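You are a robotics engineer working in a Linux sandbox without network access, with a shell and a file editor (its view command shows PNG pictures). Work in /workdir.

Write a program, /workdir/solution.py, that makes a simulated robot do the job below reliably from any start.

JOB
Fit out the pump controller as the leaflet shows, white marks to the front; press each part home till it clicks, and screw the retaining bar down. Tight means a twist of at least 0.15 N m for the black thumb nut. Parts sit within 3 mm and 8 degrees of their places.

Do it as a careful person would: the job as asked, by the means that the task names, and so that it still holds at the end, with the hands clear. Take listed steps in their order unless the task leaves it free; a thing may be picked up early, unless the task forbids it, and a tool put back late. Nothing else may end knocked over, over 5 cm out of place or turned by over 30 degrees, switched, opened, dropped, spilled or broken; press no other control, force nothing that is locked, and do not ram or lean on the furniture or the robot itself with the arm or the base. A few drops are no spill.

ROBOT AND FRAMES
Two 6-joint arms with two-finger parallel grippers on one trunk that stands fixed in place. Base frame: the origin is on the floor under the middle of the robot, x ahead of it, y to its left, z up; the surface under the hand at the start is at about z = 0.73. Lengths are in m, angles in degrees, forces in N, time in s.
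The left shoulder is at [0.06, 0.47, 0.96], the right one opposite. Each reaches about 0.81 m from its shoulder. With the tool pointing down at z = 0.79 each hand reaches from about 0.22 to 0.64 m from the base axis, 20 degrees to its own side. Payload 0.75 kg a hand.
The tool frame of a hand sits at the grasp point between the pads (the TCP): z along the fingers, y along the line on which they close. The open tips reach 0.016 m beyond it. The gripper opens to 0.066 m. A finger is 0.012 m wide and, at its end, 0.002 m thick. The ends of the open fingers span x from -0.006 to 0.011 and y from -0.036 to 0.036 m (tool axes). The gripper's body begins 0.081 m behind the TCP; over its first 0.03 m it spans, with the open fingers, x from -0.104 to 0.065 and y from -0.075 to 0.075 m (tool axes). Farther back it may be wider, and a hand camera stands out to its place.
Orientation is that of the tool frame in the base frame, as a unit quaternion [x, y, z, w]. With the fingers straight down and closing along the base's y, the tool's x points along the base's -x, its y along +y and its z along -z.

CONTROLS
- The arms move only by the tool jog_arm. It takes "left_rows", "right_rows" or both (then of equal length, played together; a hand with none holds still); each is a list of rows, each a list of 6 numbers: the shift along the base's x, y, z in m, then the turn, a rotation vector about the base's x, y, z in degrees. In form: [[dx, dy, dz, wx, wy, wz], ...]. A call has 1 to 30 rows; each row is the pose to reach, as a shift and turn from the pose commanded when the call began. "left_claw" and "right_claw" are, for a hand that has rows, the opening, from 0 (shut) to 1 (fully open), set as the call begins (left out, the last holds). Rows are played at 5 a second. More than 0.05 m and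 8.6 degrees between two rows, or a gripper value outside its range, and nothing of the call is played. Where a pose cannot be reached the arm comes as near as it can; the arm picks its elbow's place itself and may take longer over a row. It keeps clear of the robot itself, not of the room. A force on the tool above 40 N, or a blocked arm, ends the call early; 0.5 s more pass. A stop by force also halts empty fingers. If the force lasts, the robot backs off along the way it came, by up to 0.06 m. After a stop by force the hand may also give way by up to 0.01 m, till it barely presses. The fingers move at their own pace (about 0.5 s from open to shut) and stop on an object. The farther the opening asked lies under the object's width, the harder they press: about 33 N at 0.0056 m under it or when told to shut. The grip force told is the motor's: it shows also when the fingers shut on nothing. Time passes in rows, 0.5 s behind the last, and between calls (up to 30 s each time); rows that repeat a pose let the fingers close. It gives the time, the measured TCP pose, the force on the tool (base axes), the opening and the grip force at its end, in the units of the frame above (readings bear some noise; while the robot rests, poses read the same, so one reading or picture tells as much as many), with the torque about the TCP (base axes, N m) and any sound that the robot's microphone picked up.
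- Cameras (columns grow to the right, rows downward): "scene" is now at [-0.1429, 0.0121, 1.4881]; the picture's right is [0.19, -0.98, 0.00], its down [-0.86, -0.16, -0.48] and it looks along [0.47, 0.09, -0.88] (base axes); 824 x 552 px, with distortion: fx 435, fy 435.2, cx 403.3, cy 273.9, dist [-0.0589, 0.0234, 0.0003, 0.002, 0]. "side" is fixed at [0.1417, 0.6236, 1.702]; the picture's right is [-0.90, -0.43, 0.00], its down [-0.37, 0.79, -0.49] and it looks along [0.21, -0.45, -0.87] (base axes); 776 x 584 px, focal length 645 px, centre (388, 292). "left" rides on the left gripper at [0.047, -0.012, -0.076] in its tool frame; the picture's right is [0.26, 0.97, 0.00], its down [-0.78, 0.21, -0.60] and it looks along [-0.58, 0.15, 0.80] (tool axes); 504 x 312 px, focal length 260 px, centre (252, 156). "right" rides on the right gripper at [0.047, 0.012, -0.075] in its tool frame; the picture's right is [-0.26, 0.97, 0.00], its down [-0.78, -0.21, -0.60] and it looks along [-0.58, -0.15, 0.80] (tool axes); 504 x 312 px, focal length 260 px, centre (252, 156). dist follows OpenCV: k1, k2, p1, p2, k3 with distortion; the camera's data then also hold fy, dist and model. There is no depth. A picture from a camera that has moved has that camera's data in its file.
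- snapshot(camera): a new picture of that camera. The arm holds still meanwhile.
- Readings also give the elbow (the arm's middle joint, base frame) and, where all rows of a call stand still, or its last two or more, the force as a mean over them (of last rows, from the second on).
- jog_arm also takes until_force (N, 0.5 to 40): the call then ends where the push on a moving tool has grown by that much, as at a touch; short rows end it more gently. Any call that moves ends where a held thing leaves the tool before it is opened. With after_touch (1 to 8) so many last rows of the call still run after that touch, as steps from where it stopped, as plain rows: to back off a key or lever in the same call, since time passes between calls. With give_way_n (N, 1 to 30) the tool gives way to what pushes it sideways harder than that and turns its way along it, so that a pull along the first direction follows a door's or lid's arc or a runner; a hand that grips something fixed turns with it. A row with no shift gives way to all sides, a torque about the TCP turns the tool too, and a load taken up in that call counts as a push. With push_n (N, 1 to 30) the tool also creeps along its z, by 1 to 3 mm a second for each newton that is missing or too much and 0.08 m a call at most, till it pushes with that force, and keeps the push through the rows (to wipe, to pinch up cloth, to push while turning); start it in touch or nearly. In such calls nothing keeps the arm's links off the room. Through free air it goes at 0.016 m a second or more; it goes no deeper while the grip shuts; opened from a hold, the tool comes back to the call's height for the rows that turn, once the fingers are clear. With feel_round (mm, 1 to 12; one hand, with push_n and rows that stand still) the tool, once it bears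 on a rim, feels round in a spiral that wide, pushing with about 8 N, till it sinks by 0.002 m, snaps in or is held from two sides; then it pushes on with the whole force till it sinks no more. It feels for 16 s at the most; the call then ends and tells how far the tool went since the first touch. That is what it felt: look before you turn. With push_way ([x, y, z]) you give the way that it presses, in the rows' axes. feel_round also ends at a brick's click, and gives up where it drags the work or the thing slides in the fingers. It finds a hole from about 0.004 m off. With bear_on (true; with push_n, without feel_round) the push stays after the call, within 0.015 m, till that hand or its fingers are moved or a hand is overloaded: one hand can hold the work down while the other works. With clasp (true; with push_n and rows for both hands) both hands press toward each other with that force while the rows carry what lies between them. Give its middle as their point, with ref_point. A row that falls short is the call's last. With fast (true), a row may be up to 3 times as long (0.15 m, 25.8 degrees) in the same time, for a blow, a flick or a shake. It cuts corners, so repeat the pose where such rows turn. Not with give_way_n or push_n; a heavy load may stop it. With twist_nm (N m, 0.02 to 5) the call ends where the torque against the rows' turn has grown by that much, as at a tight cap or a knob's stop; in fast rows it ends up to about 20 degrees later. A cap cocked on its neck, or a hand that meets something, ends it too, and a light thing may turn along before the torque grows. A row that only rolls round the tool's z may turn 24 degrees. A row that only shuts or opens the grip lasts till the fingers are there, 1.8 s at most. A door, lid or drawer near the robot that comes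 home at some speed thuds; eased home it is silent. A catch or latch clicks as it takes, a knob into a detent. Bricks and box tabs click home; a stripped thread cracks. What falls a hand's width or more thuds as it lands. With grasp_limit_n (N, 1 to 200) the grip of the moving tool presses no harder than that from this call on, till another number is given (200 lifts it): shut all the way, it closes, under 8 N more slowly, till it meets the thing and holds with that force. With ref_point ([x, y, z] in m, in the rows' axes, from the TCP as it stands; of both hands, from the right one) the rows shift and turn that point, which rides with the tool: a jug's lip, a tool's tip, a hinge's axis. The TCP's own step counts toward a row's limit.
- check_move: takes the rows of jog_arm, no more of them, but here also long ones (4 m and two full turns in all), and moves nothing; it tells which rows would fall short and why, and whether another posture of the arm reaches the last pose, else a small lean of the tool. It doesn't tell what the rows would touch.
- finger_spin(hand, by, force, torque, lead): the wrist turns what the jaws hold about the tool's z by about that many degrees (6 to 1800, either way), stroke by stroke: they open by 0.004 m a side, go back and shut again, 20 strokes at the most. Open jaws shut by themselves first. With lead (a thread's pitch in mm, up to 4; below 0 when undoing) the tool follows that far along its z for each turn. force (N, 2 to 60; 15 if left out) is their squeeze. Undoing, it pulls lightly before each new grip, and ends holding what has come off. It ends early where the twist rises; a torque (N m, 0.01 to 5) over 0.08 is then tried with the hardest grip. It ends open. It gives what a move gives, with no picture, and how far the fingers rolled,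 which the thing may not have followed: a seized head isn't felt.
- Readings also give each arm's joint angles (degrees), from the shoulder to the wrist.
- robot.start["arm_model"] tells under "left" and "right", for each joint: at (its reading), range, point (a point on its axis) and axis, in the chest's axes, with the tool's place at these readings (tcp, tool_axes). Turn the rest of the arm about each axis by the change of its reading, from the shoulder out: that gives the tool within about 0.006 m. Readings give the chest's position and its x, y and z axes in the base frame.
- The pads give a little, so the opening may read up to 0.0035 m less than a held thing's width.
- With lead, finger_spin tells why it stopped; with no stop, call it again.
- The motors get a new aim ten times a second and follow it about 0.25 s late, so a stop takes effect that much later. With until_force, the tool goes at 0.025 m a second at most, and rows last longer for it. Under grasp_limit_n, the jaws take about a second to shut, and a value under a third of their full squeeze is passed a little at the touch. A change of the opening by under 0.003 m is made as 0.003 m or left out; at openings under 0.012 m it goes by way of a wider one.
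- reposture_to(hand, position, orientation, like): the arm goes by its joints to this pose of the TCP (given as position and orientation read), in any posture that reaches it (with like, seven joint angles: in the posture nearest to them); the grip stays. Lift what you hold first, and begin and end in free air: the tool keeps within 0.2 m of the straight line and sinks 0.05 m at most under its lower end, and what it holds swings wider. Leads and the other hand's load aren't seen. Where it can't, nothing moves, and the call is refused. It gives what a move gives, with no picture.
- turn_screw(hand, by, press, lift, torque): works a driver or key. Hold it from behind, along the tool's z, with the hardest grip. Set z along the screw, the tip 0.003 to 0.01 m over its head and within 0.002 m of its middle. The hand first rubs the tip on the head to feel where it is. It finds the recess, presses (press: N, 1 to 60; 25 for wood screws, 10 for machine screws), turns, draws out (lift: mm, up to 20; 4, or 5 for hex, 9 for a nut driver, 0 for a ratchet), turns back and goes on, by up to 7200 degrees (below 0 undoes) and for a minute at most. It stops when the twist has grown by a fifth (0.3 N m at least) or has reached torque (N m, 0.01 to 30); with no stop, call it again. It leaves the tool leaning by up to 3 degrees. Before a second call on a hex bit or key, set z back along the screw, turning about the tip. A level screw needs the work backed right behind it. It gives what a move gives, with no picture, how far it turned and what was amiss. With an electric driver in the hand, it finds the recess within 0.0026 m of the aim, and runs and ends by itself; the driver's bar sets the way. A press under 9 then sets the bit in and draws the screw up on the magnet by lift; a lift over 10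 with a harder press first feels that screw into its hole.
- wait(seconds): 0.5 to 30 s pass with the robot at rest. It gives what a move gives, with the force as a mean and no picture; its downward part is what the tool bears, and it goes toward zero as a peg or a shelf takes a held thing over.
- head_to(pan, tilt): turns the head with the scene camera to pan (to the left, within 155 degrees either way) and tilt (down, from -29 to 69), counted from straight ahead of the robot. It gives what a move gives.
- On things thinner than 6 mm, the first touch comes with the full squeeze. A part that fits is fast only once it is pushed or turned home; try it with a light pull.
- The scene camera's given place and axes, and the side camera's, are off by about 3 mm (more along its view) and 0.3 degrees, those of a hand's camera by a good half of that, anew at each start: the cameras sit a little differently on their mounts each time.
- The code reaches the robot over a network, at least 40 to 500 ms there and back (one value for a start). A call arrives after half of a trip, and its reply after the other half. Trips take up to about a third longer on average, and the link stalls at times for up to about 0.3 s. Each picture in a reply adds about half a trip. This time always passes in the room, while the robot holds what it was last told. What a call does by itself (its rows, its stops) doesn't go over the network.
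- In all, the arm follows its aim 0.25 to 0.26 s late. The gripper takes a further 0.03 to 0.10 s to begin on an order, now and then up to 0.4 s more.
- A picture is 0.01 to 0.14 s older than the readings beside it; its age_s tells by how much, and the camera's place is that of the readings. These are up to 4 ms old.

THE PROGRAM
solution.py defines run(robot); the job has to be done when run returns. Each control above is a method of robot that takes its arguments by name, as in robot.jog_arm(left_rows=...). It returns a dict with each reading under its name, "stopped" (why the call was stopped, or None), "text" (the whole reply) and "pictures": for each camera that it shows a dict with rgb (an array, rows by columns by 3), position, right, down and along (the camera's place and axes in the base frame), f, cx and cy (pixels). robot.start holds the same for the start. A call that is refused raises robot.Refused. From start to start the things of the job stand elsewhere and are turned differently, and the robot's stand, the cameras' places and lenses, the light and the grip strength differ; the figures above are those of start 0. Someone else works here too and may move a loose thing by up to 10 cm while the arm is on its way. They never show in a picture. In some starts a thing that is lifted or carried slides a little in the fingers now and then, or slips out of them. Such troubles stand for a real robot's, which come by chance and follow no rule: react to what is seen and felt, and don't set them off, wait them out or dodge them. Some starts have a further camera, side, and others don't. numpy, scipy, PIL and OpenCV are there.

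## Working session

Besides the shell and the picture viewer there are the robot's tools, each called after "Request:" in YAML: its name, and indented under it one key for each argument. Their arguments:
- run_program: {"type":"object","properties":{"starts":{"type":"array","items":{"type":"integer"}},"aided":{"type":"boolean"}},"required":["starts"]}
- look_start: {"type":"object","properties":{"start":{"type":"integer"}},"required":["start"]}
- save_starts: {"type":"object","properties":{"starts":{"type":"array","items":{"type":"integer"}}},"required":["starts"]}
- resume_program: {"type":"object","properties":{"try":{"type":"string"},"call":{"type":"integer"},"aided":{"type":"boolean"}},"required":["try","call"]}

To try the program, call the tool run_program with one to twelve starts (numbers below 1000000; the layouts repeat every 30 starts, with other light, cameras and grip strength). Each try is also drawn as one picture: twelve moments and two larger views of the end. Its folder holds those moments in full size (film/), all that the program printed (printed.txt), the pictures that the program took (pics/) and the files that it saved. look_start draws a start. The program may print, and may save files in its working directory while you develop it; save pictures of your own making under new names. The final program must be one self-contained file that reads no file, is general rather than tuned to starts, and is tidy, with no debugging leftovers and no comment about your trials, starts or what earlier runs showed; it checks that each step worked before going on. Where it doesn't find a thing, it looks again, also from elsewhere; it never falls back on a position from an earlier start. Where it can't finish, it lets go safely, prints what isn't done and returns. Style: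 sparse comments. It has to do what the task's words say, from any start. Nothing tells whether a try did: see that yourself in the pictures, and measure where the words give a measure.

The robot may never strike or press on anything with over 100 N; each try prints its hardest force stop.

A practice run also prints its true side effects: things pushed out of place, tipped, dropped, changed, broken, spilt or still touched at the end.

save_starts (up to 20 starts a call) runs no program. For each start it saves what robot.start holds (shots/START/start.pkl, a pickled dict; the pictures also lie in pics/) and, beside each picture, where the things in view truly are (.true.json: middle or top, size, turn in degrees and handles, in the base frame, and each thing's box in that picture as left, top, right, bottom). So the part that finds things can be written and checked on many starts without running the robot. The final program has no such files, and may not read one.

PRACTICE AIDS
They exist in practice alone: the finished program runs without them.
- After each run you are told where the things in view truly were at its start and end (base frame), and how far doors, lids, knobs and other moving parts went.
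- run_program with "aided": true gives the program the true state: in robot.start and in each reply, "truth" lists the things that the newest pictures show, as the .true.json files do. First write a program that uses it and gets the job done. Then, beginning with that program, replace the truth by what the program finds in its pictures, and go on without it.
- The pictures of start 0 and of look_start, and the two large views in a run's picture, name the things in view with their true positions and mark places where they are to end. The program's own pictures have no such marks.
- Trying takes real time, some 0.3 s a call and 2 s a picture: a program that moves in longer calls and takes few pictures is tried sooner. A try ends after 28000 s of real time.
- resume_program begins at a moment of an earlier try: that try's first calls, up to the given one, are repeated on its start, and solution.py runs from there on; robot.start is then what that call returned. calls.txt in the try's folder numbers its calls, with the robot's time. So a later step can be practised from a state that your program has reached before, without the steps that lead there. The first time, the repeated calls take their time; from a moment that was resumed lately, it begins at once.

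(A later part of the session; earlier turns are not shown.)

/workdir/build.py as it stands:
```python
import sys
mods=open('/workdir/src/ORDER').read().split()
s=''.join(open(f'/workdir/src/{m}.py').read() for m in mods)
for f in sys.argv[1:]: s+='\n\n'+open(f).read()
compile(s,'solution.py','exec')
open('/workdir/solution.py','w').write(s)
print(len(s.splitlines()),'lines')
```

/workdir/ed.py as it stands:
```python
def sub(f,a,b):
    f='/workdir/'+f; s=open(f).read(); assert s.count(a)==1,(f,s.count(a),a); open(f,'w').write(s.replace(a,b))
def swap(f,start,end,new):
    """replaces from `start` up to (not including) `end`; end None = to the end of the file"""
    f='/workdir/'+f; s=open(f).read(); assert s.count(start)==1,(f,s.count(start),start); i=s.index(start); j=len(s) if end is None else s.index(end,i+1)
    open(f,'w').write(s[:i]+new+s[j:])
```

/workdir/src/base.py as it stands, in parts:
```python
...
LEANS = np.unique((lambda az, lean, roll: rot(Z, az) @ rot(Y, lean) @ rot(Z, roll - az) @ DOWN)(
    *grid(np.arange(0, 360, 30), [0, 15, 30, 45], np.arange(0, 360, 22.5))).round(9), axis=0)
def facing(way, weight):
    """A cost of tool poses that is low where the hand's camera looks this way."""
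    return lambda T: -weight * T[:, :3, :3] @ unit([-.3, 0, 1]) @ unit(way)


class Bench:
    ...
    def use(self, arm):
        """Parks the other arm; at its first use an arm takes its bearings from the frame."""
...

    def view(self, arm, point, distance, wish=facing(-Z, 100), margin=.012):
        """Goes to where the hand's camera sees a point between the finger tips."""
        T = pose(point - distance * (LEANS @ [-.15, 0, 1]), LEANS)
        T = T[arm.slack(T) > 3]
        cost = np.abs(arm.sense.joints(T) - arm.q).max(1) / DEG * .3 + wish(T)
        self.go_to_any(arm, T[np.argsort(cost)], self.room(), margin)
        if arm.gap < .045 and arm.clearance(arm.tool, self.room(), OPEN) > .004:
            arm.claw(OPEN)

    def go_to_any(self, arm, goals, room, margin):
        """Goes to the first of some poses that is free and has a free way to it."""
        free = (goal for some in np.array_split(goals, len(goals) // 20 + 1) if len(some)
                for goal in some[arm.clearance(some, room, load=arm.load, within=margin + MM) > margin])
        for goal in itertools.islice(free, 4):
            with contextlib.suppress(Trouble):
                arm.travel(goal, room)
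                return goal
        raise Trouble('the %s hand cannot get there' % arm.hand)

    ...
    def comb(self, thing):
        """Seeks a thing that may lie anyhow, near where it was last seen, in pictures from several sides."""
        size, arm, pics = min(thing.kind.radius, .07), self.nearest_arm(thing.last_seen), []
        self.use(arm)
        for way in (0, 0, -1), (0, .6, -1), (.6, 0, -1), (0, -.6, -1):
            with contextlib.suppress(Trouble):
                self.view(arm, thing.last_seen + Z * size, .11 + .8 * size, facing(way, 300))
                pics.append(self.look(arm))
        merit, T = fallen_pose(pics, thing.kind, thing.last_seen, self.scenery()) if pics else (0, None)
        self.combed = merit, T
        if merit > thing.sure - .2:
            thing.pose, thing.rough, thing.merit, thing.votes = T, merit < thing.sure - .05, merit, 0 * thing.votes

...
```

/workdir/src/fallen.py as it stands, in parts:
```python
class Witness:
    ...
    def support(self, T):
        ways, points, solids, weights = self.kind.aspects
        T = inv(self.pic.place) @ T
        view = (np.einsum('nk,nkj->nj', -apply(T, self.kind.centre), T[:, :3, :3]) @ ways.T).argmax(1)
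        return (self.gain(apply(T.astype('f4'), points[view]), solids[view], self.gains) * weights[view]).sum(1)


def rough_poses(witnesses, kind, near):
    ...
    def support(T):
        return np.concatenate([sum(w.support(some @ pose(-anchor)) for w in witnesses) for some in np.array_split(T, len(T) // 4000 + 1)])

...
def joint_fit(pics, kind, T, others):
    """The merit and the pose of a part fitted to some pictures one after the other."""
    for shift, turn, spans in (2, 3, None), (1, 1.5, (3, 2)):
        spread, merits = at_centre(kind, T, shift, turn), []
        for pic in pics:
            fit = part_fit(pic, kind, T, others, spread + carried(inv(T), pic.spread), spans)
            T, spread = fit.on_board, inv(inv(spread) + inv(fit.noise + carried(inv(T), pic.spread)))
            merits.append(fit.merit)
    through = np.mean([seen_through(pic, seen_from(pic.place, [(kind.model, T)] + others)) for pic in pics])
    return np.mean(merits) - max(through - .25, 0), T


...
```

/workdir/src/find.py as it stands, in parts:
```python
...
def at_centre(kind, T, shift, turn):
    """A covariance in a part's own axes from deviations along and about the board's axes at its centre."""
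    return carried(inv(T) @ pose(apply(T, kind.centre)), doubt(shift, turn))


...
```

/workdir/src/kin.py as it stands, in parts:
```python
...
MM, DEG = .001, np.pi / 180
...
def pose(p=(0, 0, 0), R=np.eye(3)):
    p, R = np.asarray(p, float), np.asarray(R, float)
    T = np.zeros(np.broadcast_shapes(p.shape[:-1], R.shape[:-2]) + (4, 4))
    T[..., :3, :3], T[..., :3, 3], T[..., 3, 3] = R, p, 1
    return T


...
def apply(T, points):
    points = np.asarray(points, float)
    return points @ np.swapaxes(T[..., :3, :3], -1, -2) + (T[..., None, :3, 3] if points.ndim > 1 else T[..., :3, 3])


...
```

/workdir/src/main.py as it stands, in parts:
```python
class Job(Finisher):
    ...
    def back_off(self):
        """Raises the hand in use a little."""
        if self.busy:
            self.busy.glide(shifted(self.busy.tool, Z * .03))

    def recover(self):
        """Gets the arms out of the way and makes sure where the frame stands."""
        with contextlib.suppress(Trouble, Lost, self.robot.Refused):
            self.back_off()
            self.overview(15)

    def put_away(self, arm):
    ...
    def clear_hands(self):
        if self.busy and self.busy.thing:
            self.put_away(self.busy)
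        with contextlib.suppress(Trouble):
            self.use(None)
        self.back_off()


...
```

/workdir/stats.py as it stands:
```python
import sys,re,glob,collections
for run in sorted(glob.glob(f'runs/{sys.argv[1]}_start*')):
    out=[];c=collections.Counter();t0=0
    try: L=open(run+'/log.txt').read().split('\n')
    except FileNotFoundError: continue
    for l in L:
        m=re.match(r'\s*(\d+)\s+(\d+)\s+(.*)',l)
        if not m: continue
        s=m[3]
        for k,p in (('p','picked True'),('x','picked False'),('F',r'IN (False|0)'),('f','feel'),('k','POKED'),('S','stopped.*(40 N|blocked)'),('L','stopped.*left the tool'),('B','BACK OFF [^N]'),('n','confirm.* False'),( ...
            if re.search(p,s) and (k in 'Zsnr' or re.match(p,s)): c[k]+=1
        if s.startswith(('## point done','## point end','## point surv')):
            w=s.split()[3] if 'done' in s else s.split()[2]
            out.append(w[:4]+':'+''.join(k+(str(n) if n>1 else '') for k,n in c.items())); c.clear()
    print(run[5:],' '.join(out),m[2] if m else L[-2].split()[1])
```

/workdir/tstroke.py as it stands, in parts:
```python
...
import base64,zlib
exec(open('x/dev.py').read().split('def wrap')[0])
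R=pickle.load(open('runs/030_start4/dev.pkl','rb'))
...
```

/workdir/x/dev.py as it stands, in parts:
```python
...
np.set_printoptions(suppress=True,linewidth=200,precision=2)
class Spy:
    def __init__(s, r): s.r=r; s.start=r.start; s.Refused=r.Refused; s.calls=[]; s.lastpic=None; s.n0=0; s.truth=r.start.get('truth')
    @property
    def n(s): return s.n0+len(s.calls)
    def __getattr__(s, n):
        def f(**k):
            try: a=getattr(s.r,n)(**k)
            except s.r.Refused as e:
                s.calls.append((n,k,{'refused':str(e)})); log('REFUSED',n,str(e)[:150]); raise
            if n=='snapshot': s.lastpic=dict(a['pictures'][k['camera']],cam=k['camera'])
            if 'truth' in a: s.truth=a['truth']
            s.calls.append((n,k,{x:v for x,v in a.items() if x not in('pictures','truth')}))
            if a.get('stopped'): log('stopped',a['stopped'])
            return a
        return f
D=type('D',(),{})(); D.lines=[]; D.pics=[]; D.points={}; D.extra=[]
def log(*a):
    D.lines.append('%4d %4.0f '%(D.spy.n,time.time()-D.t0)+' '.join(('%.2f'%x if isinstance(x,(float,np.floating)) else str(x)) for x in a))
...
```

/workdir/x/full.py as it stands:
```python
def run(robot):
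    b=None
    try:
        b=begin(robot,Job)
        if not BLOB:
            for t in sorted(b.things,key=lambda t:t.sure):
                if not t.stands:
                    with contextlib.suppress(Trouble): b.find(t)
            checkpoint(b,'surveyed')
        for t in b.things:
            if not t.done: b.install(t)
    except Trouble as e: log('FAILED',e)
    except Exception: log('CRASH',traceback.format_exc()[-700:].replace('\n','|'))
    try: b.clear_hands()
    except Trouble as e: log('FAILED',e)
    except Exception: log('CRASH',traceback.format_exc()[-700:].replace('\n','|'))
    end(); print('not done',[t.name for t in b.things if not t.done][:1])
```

```bash
cd /workdir && cat src/find.py src/place.py; python stats.py 034 | cut -c1-220
```

```text
TABLE_Z = .73


def find_frame(pic):
    """The frame's pose in the base frame and how well it fits, from a picture of the scene camera."""
    x, y = np.meshgrid(np.arange(.1, .9, .004), np.arange(-.7, .7, .004), indexing='ij')
    px = pic.pixels(apply(inv(pic.told), np.stack([x, y, x * 0 + TABLE_Z + .034], -1)))
    r, g, b = np.moveaxis(pic.sample(px, pic.rgb).astype('f4'), -1, 0)
    green = ((g > 1.25 * r + 4) & (g > 1.12 * b + 4) & pic.shows(px)).astype('f4')
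    u, v = np.meshgrid(*[np.arange(-.2, .201, .004)] * 2, indexing='ij')
    guesses = []
    for yaw in range(-45, 46, 5):
        out = (np.abs(np.stack([u, v], -1) @ rot(Z, yaw)[:2, :2]) - [.075, .165]).max(-1)
        match = cv2.filter2D(green, -1, (1. * (out < .02) - 2 * (out < .02) * (out > 0)).astype('f4'), borderType=cv2.BORDER_CONSTANT)
        guesses.append((match.max(), yaw, x.flat[match.argmax()], y.flat[match.argmax()]))
    fits = [best_fit(pic, [(FIXED, inv(pic.told) @ pose([x, y, TABLE_Z + .01], rot(Z, yaw)))], doubt([15, 15, 5], [.3, .3, 3]))
            for _, yaw, x, y in sorted(guesses)[-2:]]
    fit = max(fits, key=lambda f: f.score)
    T = pic.told @ fit.pose
    return pose(T[:3, 3], rot(Z, np.arctan2(T[1, 0], T[0, 0]) / DEG)), fit.score


def seen_from(camera, things):
    return [(model, inv(camera) @ T) for model, T in things]


class Map:
    """A placed picture seen from above, to find where it shows more than the known things."""
    CELL = 2 * MM

    def __init__(self, pic):
        x, y = np.meshgrid(np.arange(-.24, .21, self.CELL), np.arange(-.56, .56, self.CELL), indexing='ij')
        self.pic, self.points = pic, np.stack([x, y, x * 0 + .012], -1)
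        q = apply(inv(pic.place), self.points)
        self.px = pic.pixels(q)
        shown = pic.shows(self.px) & (q[..., 2] > .02)
        due = np.zeros(q.shape, 'f4')
        due[shown] = np.nan_to_num(np.vstack([trace([(pic.fixed, inv(pic.place))], rays)[1] for rays in np.array_split(unit(q[shown]), 8)]))
        tone = np.log(pic.sample(self.px, cv2.GaussianBlur(pic.rgb.astype('f4'), (0, 0), .7)) + 20) - pic.cast
        self.strange = shown * np.clip(norm(tone - np.log(due + 20)) / .5 - 1, 0, .3)
        for colour in BLUE, TABLE, GREEN:
            ground = cv2.erode(np.all(due == colour, -1).astype('u1'), np.ones((3, 3))) > 0
            if ground.any():
                off = tone - np.median(tone[ground], 0)
                around = np.where(ground[..., None], off, rng.normal(size=tone.shape) * .3)
                off -= (cv2.medianBlur(np.clip(around * 128 + 128, 0, 255).astype('u1'), 61) - 128.) / 128
                light = off.mean(-1)
                self.strange[ground] = np.clip(np.hypot(norm(off - light[..., None]) / .11, light / .28) - .6, 0, 1)[ground]
        self.strange[(np.abs(y - .064) < .11) & (np.abs(x - .03) < .11)] *= .3
        r, g, b = np.moveaxis(tone, -1, 0)
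        green, amber, dark, pale = (np.clip(value + .5, 0, 1) for value in (
            (g - np.maximum(r, b) - .18) / .15, (r - b - .6) / .25, (4.7 - tone.max(-1)) / .2, (.27 - np.abs(r - b - .03)) / .15))
        plain = pale * (1 - green)
        self.looks = {'green': (green, 9, .5), 'amber': (amber, 11, .3), 'grey': (plain * (1 - dark), 9, 1.2),
                      'steel': ((1 - green) * (1 - amber) * (1 - .3 * dark), 26, .2), 'black': (dark * plain, 8, 1.2),
                      'card': (1 - plain * (1 - dark), 38, .3), 'bar': (plain * (1 - dark), 60, 0)}

    def blobs(self, look, others, last_seen):
        """The likeliest places of a part with this look."""
        share, radius, apart = self.looks[look]
        share = share * self.strange
        for other in others:
            share = share * (self.pic.sample(self.px, self.pic.cover(other.kind.model, inv(self.pic.place) @ other.pose, 2).astype('u1')) == 0)
        inner, outer = (cv2.GaussianBlur(share.astype('f4'), (0, 0), k * radius * MM / self.CELL) for k in (.55, 1.4))
        match = (inner - apart * outer) * np.clip(1.2 - (np.abs(self.points[..., :2] - [-.03, 0]) - [.165, .44]).max(-1) / .1, .3, 1)
        tops = np.flatnonzero((match > .06) & (match == cv2.dilate(match, np.ones((radius + 1,) * 2))))
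        if last_seen is not None:
            match *= 1 + (norm(self.points - last_seen) < .12)
        return self.points.reshape(-1, 3)[tops[np.argsort(-match.flat[tops])]]


def colour_cast(pic, things):
    """How much brighter each colour of the picture is than that of the model, as a logarithm."""
    px = np.c_[tuple(grid(*[np.linspace(4, n - 5, 40) for n in pic.size]))]
    px = px[pic.shows(px)]
    due = trace(seen_from(pic.place, things), pic.rays(px))[1]
    ground = np.all(due == BLUE, 1) | np.all(due == GREEN, 1)
    return np.median(np.log((pic.sample(px, pic.rgb)[ground] + 20.) / (due[ground] + 20)), 0) if ground.sum() > 25 else np.zeros(3)


def at_centre(kind, T, shift, turn):
    """A covariance in a part's own axes from deviations along and about the board's axes at its centre."""
    return carried(inv(T) @ pose(apply(T, kind.centre)), doubt(shift, turn))


def grounded(pic, kind, T):
    """The pose moved along the line of sight until the part touches the fixed things."""
    poses = shifted(T, np.outer(np.arange(-15, 15, .25) * MM, unit(apply(T, kind.centre) - pic.place[:3, 3])))
    touching = pic.fixed.distance(apply(poses, kind.skin), MM).min(1) < -.1 * MM
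    return poses[touching.argmax() if touching.any() else -1]


def suits(tone, colour):
    """How far tones (logarithms) suit a colour, whatever the shading."""
    off = tone - np.log(colour + 20)
    light = off.mean(-1)
    return np.exp(-.5 * (norm(off - light[..., None]) / .25) ** 2 - .5 * ((light + .15) / .5) ** 4)


def colour_match(pic, things):
    """How far the visible surfaces of the first thing have their colours."""
    model, T = things[0]
    px = np.argwhere(pic.cover(model, T, 0) & ~pic.hidden)[:, ::-1]
    px = px[::len(px) // 900 + 1]
    _, due, _, thing = trace(things, pic.rays(px))
    px, due = px[thing == 0], due[thing == 0]
    if len(px) < 20:
        return 0
    _, which, counts = np.unique(due, axis=0, return_inverse=True, return_counts=True)
    return np.average(suits(np.log(pic.sample(px, pic.rgb) + 20.) - pic.cast, due), weights=counts[which.ravel()] ** -.6)


def seen_through(pic, things):
    """How well those edges of the fixed things show that the first thing would hide."""
    edges = Outline(pic, things[1:], most=2500)
    weights = edges.weights * (trace(things, pic.rays(edges.px))[3] == 0)
    return weights.any() and pull(*edges.peaks(pic, 2), 0 * weights, .8)[1] @ weights / (weights.sum() + 10)


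def part_fit(pic, kind, T, others, spread, spans=None, odd=0):
    """The fit of a part near a pose on the board, with a merit from its edges and its colours."""
    things = seen_from(pic.place, [(kind.model, T)] + others)
    fit = Fit(pic, things, spread, spans=spans) if spans else best_fit(pic, things, spread)
    fit.on_board, fit.colour = pic.place @ fit.pose, colour_match(pic, [(kind.model, fit.pose)] + things[1:])
    sunk = -pic.fixed.distance(apply(fit.on_board, kind.skin), MM).min() / MM
    fit.merit = fit.score + .5 * fit.colour - .003 * fit.surprise - odd - .04 * np.clip(sunk - 1, 0, 8)
    return fit


def rest_fit(pic, kind, T, others):
    """The fit of a part near a pose: standing in the rack, lying as flat as that, or leaning on something."""
    def fit_near(T, spread, *options):
        return part_fit(pic, kind, T, others, spread + carried(inv(T), pic.spread), *options)

    if kind.racked and T[2, 2] > .9:
        return fit_near(T, doubt([2, .6, .5], [2, .5, .8]))
    flat = fit_near(T, at_centre(kind, T, [3, 3, .3], [.5, .5, 10]), (7, 4, 2.5, 2))
    T = grounded(pic, kind, fit_near(T, at_centre(kind, T, 3, [7, 7, 10]), (7, 4, 2.5)).on_board)
    return max(flat, fit_near(T, at_centre(kind, T, [2, 2, .3], 4), (3, 2), .04), key=lambda f: f.merit)


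def refit(pic, kind, T, others):
    """The best fit of a part within a few mm, level, of a pose."""
    return part_fit(pic, kind, T, others, at_centre(kind, T, [2.8, 2.8, .5], [1, 1, 3]) + carried(inv(T), pic.spread))


def flipped_fits(pic, kind, T, others):
    """The fits of a part that lies as T does, but the other way round."""
    lowest = apply(T, kind.model.corners)[:, 2].min()
    return [refit(pic, kind, shifted(T @ flip, Z * (lowest - apply(T @ flip, kind.model.corners)[:, 2].min())), others) for flip in kind.flips]


def right_way(votes, fits):
    """Of a fit and its flipped ones, the one that this and earlier pictures speak for, with the votes counted from it."""
    votes = votes + [fit.merit for fit in fits]
    best = votes.argmax()
    return fits[best], np.maximum(votes - votes[best], -.6)[np.arange(len(fits)) ^ best]


def locate(pic, kind, point, others):
    """The best fit of a part that is seen about at a point, in any of its resting poses."""
    camera = inv(pic.place)
    place = np.r_[point[:2], max(.5 - GROUND.cast(np.r_[point[:2], .5], -Z[None])[0][0], -.01)]
    blur = float(np.clip(np.round(.0018 * pic.f[0] / norm(apply(camera, place))), 2, 4))
    shifts = np.c_[tuple(grid(*[np.arange(-7, 8) * np.clip(kind.radius / 15, .002, .004)] * 2, [0]))]
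    guesses = []
    for R, odd in kind.faces:
        poses = kind.resting(rot(Z, kind.yaws) @ R, place)
        sight = pic.place[:3, 3] - place
        for T in shifted(poses, sight * [1, 1, 0] * (apply(poses[0], kind.centre)[2] - point[2]) / sight[2]):
            edges = Outline(pic, seen_from(pic.place, [(kind.model, T), (GROUND, pose())]), most=60)
            if len(edges.px) > 20:
                px = pic.pixels(apply(camera @ T, edges.points)[:, None] + shifts @ camera[:3, :3].T)
                step = edges.across[:, None] * blur
                r = edges.response(pic.sample(px + step, pic.blurred(blur)) - pic.sample(px - step, pic.blurred(blur)))
                score = edges.weights @ np.where(pic.shows(px), r / (r + 25), .15) / edges.weights.sum()
                guesses.append((score.max() - odd / 2, odd, shifted(T, shifts[score.argmax()])))
    fits = [(rest_fit(pic, kind, T, others), odd) for _, odd, T in sorted(guesses, key=lambda g: -g[0])[:10]]
    return max(fits, key=lambda f: f[0].merit - f[1], default=[None])[0]


def read_rack(pic, cards):
    """Gives each card the place in the rack, and the way round, whose colours suit it best."""
    stands = cards[0].stands
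    suits = np.array([[max(colour_match(pic, seen_from(pic.place, [(card.kind.model, T @ pose(R=rot(X, lean))), (FIXED, pose())]
                                                       + [(card.kind.model, S) for S in stands[::2] if gap_between(S, T)[0] > 1]))
                           for lean in (-1.5, 1.5)) for T in stands] for card in cards]).reshape(len(cards), -1, 2)
    for card, slot in zip(*linear_sum_assignment(-suits.max(2))):
        cards[card].pose = stands[2 * slot + suits[card, slot].argmax()]


BLUE, GREEN, METAL, BLACK, WOOD, WHITE = (105, 145, 180), (60, 115, 70), (200, 205, 205), (45, 43, 45), (215, 170, 120), (235, 235, 235)
TABLE = (195, 200, 190)
CARDS = {'red': (190, 50, 55), 'yellow': (210, 190, 55), 'blue': (45, 78, 170), 'black': (55, 57, 61), 'orange': (210, 115, 50)}
PLUGS = {'green': (85, 185, 110), 'grey': (160, 160, 168)}
SLOT_Y = dict(zip(CARDS, (128, 96, 64, 32, 0)))
RACK_Y = (220, 265, 310, 355, 400)
POSTS = [(38, 156), (38, -28)]
PCB, RIM, POST_TOP, STUD_TOP = 24.2, 34, 115, 135


def keyed(x, y, half, front, back):
    return [(x - half, y - front), (x + half, y - back), (x + half, y + back), (x - half, y + front)]


def socket(x, y, half, front, back, colour):
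    outer = oblong(x - half - 3.7, x + half + 3.7, y - back - 3.7, y + back + 3.7)
    return ring(outer, keyed(x, y, half, front, back), PCB, RIM, colour) + [prism(outer, PCB, PCB + 1.5, colour, weight=0)]


def board_solids():
    """The table and the kit board with its rack and cradles, from the frame's middle on the board's top; x is away from the front."""
    S = [box(-195, 135, -440, 440, -2, 0, BLUE, weight=.5), box(-195, 135, -440, 440, -10, -2, (90, 80, 70), weight=0),
         box(-230, 520, -640, 640, -40, -10, TABLE, weight=0)]
    S += [box(-29.6, 80, y + 1.7 * b, y + 8.7 * b, 0, 19.9, BLACK) for y in RACK_Y for b in (-1, 1)]
    S += [box(-129.8, -80.2, y - 3.9, y + 3.9, 0, 11.8, WOOD) for y in (250, 370)]
    S += [box(-22.9, -7.1, y - 3.6, y + 3.6, 0, 8.6, WOOD) for y in (-218.8, -251.6, -289.3, -322)]
    S += [box(50.4, 70.2, y - 3.6, y + 3.6, 0, 8.6, WOOD) for y in (-220.8, -249.6)]
    S += [box(x - 3.6, x + 3.6, -315, -295.4, 0, 8.6, WOOD) for x in (46.1, 74.8)]
    S += [box(27, 74.4, y - 3.6, y + 3.6, 0, 8.6, WOOD) for y in (-369.6, -401.8)]
    return S + [box(-190.2, -178.2, 265.5, 415.5, -.5, .1, (205, 205, 200), weight=.3), prism(disc(120, -425, 4.7, 8), 0, 2, METAL, weight=0)]


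def frame_solids():
    S = [box(-79.8, 79.8, -169.6, 169.6, 6, 21.8, METAL), box(-74.8, 74.8, -164.6, 164.6, 21.8, PCB, GREEN)]
    for name, y in SLOT_Y.items():
        S += [box(-40.6, 24.7, y - 4.9, y + 4.9, PCB, RIM, BLACK), box(-36.5, 20.5, y - 1.9, y + 1.9, 33, 34.1, (220, 170, 70), weight=.5),
              box(-72.4, -59.7, y - 8.5, y + 8.5, 24, PCB + .15, CARDS[name])]
        for a, b in (1, 1), (1, -1), (-1, 1), (-1, -1):
            flare = [(x * a, y + v * b, z) for x in (45.5, 51.5) for v, z in ((1.2, 86), (6.1, 86), (4, 94.3), (6.1, 94.3))]
            S += [box(45.5 * a, 51 * a, y + 1.2 * b, y + 6.1 * b, 34, 86, (190, 190, 175), weight=.3), Solid(flare, (220, 220, 205), weight=.4)]
    S += [box(50.8 * a, 54.7 * a, -31.6, 159.9, PCB, 87.7, (85, 112, 98)) for a in (-1, 1)]
    for x, y in POSTS:
        S += [prism(disc(x, y, 5.75, 6), PCB, POST_TOP, (150, 120, 20)), prism(disc(x, y, 2.5, 6), POST_TOP, STUD_TOP, METAL, weight=.5)]
    S += socket(-55, -75, 4.35, 9.3, 12.4, PLUGS['green']) + socket(-55, -135, 4.35, 9.3, 12.4, PLUGS['grey'])
    return S + socket(0, -142, 6.35, 7.3, 10.3, BLACK) + socket(52.2, -142, 6.35, 7.3, 10.3, BLACK) + socket(28.1, -80, 20.4, 9.3, 12.3, BLACK)


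def solids_at(model, T, trust=1.):
    return [Solid(apply(T, s.corners * MM) / MM, s.colour, s.weight * trust) for s in model.solids]


BOARD, FRAME = Model(board_solids()), Model(frame_solids())
FIXED, GROUND = Model(BOARD.solids + FRAME.solids), Model(BOARD.solids[:3] + FRAME.solids[:2])
034_start1 surv: gree:p2f end:x4nB4 839
034_start10 surv: gree:p4nx3rsS2Bf grey:pf rear:p3f fron:p2f2k2 supp:p2 red:p yell:p blue:s2pS blac:ps2 oran:npS reta:p left:pf righ:p end: 3298
034_start11 surv: gree:p2f grey:p2f rear:p2sf fron:p2f supp:p red:p yell:p blue:spS3k blac:ps2F oran:p reta:p left:p2 righ:pFf end: 3444
034_start12 surv: gree:p3rf grey:p2f2 rear:p2f fron:pf supp:p red:p yell:p blue:p blac:np oran:p reta:s2p2F4 left:p2f righ:pf end: 3374
034_start14 surv: gree:p2rf grey:p2f2 rear:p2f fron:p2f supp:p2 red:sp2Ln9S2Bxk3 yell:nspk3 end:n20B4 4666
034_start2 surv: gree:p3f grey:p2f rear:p3f fron:p2f supp:p2 red:p yell:p blue:p blac:p oran:p reta:p left:p2 righ:n4x4p end: 2823
034_start3 surv: gree:p3sf grey:p2f2 rear:p3f2 fron:p2f2 end:nxB4 1496
034_start5 surv:n gree:p3f2Sk grey:p2rf rear:p3 fron:p2f2 supp:p2s5fF red:p yell:p blue:p blac:ps oran:p reta:s2pf2F left:p righ:p end: 3341
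034_start6 surv: gree:p2f end:B4 766
034_start7 surv: gree:p2sf2k grey:p2f2k3 rear:p3f fron:p2f supp:p red:p yell:p blue:p blac:p oran:p reta:p left:p2f end:spFn55B4x2 4069
034_start8 surv:n2 gree:p2f grey:p4s4x3rf rear:p3f fron:p2sf supp:p red:p yell:p blue:p blac:sp oran:p reta:ps left:p2f righ:p end: 3104
034_start9 surv: gree:p2f grey:p2f2 rear:p2f fron:pf supp:p2 red:p yell:p end:s2pLn40B4 4312
```

```bash
cd /workdir && cat > t.py <<'EOF'
from ed import *
sub('src/base.py','''    def view(self, arm, point, distance, wish=facing(-Z, 100), margin=.012):
        """Goes to where the hand's camera sees a point between the finger tips."""
        T = pose(point - distance * (LEANS @ [-.15, 0, 1]), LEANS)''','''    def view(self, arm, point, distance, wish=facing(-Z, 100), margin=.012):
        """Goes to where the hand's camera sees a point between the finger tips."""
        T = pose(point - distance * (LEANS @ [-.15 if distance < .16 else -.35, 0, 1]), LEANS)''')
sub('src/base.py','''self.view(arm, thing.last_seen + Z * size, .11 + .8 * size, facing(way, 300))''','''self.view(arm, thing.last_seen + Z * size / 2, .145 + size, facing(way, 300))''')
sub('src/fallen.py','''        return np.concatenate([sum(w.support(some @ pose(-anchor)) for w in witnesses) for some in np.array_split(T, len(T) // 4000 + 1)])''',
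'''        T = T @ pose(-anchor)
        sunk = np.maximum(-.012 - apply(T, kind.model.corners)[..., 2].min(-1), 0)
        return np.concatenate([sum(w.support(some) for w in witnesses) for some in np.array_split(T, len(T) // 4000 + 1)]) - sunk / MM''')
sub('src/fallen.py','''        spread, merits = at_centre(kind, T, shift, turn), []''','''        spread, merits, weights = at_centre(kind, T, shift, turn), [], []''')
sub('src/fallen.py','''            merits.append(fit.merit)
''','''            merits.append(fit.merit)
            weights.append(np.sqrt(fit.length + 1))
''')
sub('src/fallen.py','return np.mean(merits) - max','return np.average(merits, weights=weights) - max')
sub('src/main.py','''        with contextlib.suppress(Trouble):
            self.use(None)
        self.back_off()''','''        with contextlib.suppress(Trouble, Lost, self.robot.Refused):
            self.use(None)
        with contextlib.suppress(Lost, self.robot.Refused):
            self.back_off()''')
EOF
python t.py; for r in 10 11 12 2 5 8; do tail -1 runs/034_start$r/log.txt; done; cat src/solids.py | sed -n 150,290p
```

```text
 880 3298 ## point end
 897 3444 ## point end
 789 3374 ## point end
 695 2823 ## point end
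 751 3341 ## point end
 737 3104 ## point end
        return inside & ~self.hidden[at[..., 1], at[..., 0]]

    def sample(self, px, image=None):
        image = self.tone if image is None else image
        flat = np.asarray(px, 'f4').reshape(-1, 2)
        rows = np.vstack([flat, np.zeros((-len(flat) % 256 or 256, 2), 'f4')]).reshape(-1, 256, 2)
        got = cv2.remap(image, rows, None, cv2.INTER_LINEAR, borderMode=cv2.BORDER_REPLICATE)
        return got.reshape(-1, *image.shape[2:])[:len(flat)].reshape(np.shape(px)[:-1] + image.shape[2:])


def trace(things, rays):
    """Casts camera rays at (model, pose in the camera) pairs: depth, colour, normal, thing."""
    depth, colour = np.full(len(rays), np.inf), np.full((len(rays), 3), np.nan)
    normal, thing = np.zeros((len(rays), 3)), np.full(len(rays), -1)
    for k, (model, T) in enumerate(things):
        d, which, n = model.cast(inv(T)[:3, 3], rays @ T[:3, :3])
        m = d < depth
        depth[m], colour[m], normal[m], thing[m] = d[m], model.colours[which[m]], n[m] @ T[:3, :3].T, k
    return depth, colour, normal, thing


class Outline:
    """The visible edge points of the first of some things, with the colour step across each."""

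    def __init__(self, pic, things, most=900):
        model, T = things[0]
        q = apply(T, model.points)
        px = pic.pixels(q)
        way = pic.pixels(q + model.tangents @ T[:3, :3].T * .001) - px
        length = norm(way)
        i = np.flatnonzero((q[:, 2] > .02) & pic.shows(px, 3) & (length > 1e-3))
        share = np.cumsum(length[i] * np.sqrt(model.weights[i]))
        if len(i) > 3 * most:
            i = i[np.unique(np.searchsorted(share, np.linspace(0, share[-1], 3 * most)))]
        across = way[i, ::-1] * [1, -1] / length[i, None]
        d, c, n, _ = (v.reshape(2, len(i), *v.shape[1:]) for v in trace(things, pic.rays(np.vstack([px[i] - .25 * across, px[i] + .25 * across]))))
        far = norm(q[i])
        slack = .0006 + far * .004
        seen = (d.min(0) > far - slack) & (d.min(0) < far + 2 * slack)
        step = np.sqrt(c[1] + 6) * 16 - np.sqrt(c[0] + 6) * 16
        same = norm(step) < 1
        seen &= ~(same & (np.sum(n[0] * n[1], 1) > .8))
        self.index, self.px, self.across = i[seen], px[i][seen], across[seen]
        self.step, self.crease = np.nan_to_num(step[seen]), same[seen]
        self.points = model.points[self.index]
        self.weights = model.weights[self.index] * np.where(self.crease, .4, 1.)

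    def response(self, slope):
        """How well colour slopes (points, ..., 3) suit the expected steps; hue counts more than brightness."""
        trust = np.clip((norm(self.step) - 25) / 50, 0, .9).reshape((-1,) + (1,) * (slope.ndim - 2))
        signed = np.einsum('n...c,nc->n...', slope, unit(self.step - .7 * self.step.mean(1, keepdims=True) + 1e-6))
        return trust * np.maximum(signed, 0) + (1 - trust) * norm(slope)

    def peaks(self, pic, span):
        """Offsets across each edge point at which the picture has an edge, and their strengths."""
        s = np.arange(-span - 1.5, span + 1.6, .5)
        at = self.px[:, None] + s[:, None] * self.across[:, None]
        v = pic.sample(at)
        r = self.response(v[:, 3:] - v[:, :-3]) * pic.shows(at[:, 3:], 0) * pic.shows(at[:, :-3], 0)
        a, b, c = r[:, :-2], r[:, 1:-1], r[:, 2:]
        top = (b > a) & (b >= c) & (b > 5)
        offset = (s[3:] + s[:-3])[1:-1] / 2 + .25 * (a - c) / np.minimum(a - 2 * b + c, -1e-6) * top
        return offset, top * b ** 2 / (b ** 2 + 18 ** 2)


def pull(offset, strength, shift, width):
    """The offset that each edge point is drawn to, and how firmly."""
    w = strength ** 2 * np.exp(-.5 * ((offset - shift[:, None]) / width) ** 2)
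    total = w.sum(1)
    return (w * offset).sum(1) / (total + 1e-9), total / (total + .15)


def edge_rates(pic, T, outline):
    """Change of each edge point's offset with a twist of the thing."""
    moved = pic.pixels(apply(T @ screw(np.eye(6) * 1e-5), outline.points)) - pic.pixels(apply(T, outline.points))
    return np.einsum('knc,nc->nk', moved, outline.across) / 1e-5


def search(pic, things, spread, keep=1):
    """Poses of the first thing, within a covariance, at which its edges roughly suit the picture."""
    T = things[0][1]
    edges = Outline(pic, things, most=110)
    if len(edges.px) < 12:
        return [T]
    root = np.linalg.cholesky(spread)
    J = edge_rates(pic, T, edges) @ root
    sizes, ways = np.linalg.eigh(J.T @ J / len(J))
    sizes = np.sqrt(np.maximum(sizes, 1e-6))
    best, reach = np.zeros((1, 6)), np.full(6, 1.2)
    for blur in (4, 2.4, 1.4)[int(np.sum(sizes.max() < np.array([8, 3]))):]:
        count = int(np.clip(np.prod(1 + 2 * reach * sizes / blur) * 4, 200, 14000 if len(best) == 1 else 3000))
        u = np.repeat(best, count // len(best), 0)
        u = np.vstack([best, u + rng.normal(size=u.shape) * reach * np.clip(sizes / blur * 2, .3, 1)])
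        score = []
        for some in np.array_split(u, len(u) // 1000 + 1):
            px = pic.pixels(apply(T @ screw(some @ (root @ ways).T), edges.points)).transpose(1, 0, 2)
            step = edges.across[:, None] * blur
            r = edges.response(pic.sample(px + step, pic.blurred(blur)) - pic.sample(px - step, pic.blurred(blur)))
            score.append(edges.weights @ np.where(pic.shows(px), r / (r + 25), .15) / edges.weights.sum())
        score, chosen = np.concatenate(score) - .002 * norm(u) ** 2, []
        for _ in range(keep if blur < 2 else 3 * keep):
            chosen.append(u[score.argmax()])
            score[norm((u - chosen[-1]) * sizes) < 1.5 * blur] -= 1
        best, reach = np.array(chosen), np.minimum(reach, blur / sizes * .7)
    return list(T @ screw(best @ (root @ ways).T))


class Fit:
    """A thing's pose in a camera, drawn to the picture's edges from `start` and held by a guess and its covariance."""

    def __init__(self, pic, things, spread, start=None, spans=(4, 2.5, 2), edges_of=Outline):
        model, guess = things[0]
        self.pose, self.score, self.length, self.knowledge = guess if start is None else start, 0, 0, np.zeros((6, 6))
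        for span in spans:
            edges = edges_of(pic, [(model, self.pose)] + things[1:])
            if len(edges.px) < 12:
                self.score = 0
                break
            offset, strength = edges.peaks(pic, span)
            J, away, d = edge_rates(pic, self.pose, edges), unscrew(inv(guess) @ self.pose), np.zeros(6)
            self.length = len(np.unique(np.rint(edges.px / 4), axis=0)) * 3
            weights = edges.weights * min(self.length / 5, 150) / len(J)
            for width in np.geomspace(span / 1.5, max(.7, span / 4), 5):
                drawn, firm = pull(offset, strength, J @ d, width)
                self.knowledge, push = J.T @ (J * (firm * weights)[:, None]), J.T @ (firm * weights * drawn)
                d = np.linalg.solve(self.knowledge + inv(spread), push - np.linalg.solve(spread, away))
            self.pose = self.pose @ screw(d)
            self.score = pull(offset, strength, J @ d, .7)[1] @ weights / weights.sum()
        away = unscrew(inv(guess) @ self.pose)
        self.surprise = away @ np.linalg.solve(spread, away)
        self.noise = inv(self.knowledge + inv(doubt(100, 30)))
        self.measured = self.pose @ screw(self.noise @ np.linalg.solve(spread, away))


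def best_fit(pic, things, spread, keep=2):
    fits = [Fit(pic, things, spread, start) for start in search(pic, things, spread, keep) + [None]]
    return max(fits, key=lambda f: f.score - .002 * f.surprise)
```

```bash
cd /workdir && cat > t.py <<'EOF'
from ed import *
sub('x/dev.py','''        def f(**k):
''','''        def f(**k):
            if time.time()-D.t0>LIMIT: raise Enough()
''')
sub('x/dev.py','class Spy:','LIMIT=4500\nclass Enough(BaseException): pass\nclass Spy:')
sub('x/full.py','''    except Trouble as e: log('FAILED',e)
    except Exception: log('CRASH',traceback.format_exc()[-700:].replace('\\n','|'))
    try: b.clear_hands()
''','''    except Trouble as e: log('FAILED',e)
    except Enough: log('FAILED time')
    except Exception: log('CRASH',traceback.format_exc()[-700:].replace('\\n','|'))
    try: b.clear_hands()
    except Enough: pass
''')
EOF
python t.py; python build.py x/dev.py x/full.py; python -c "import solution"
```

```text
2177 lines
```

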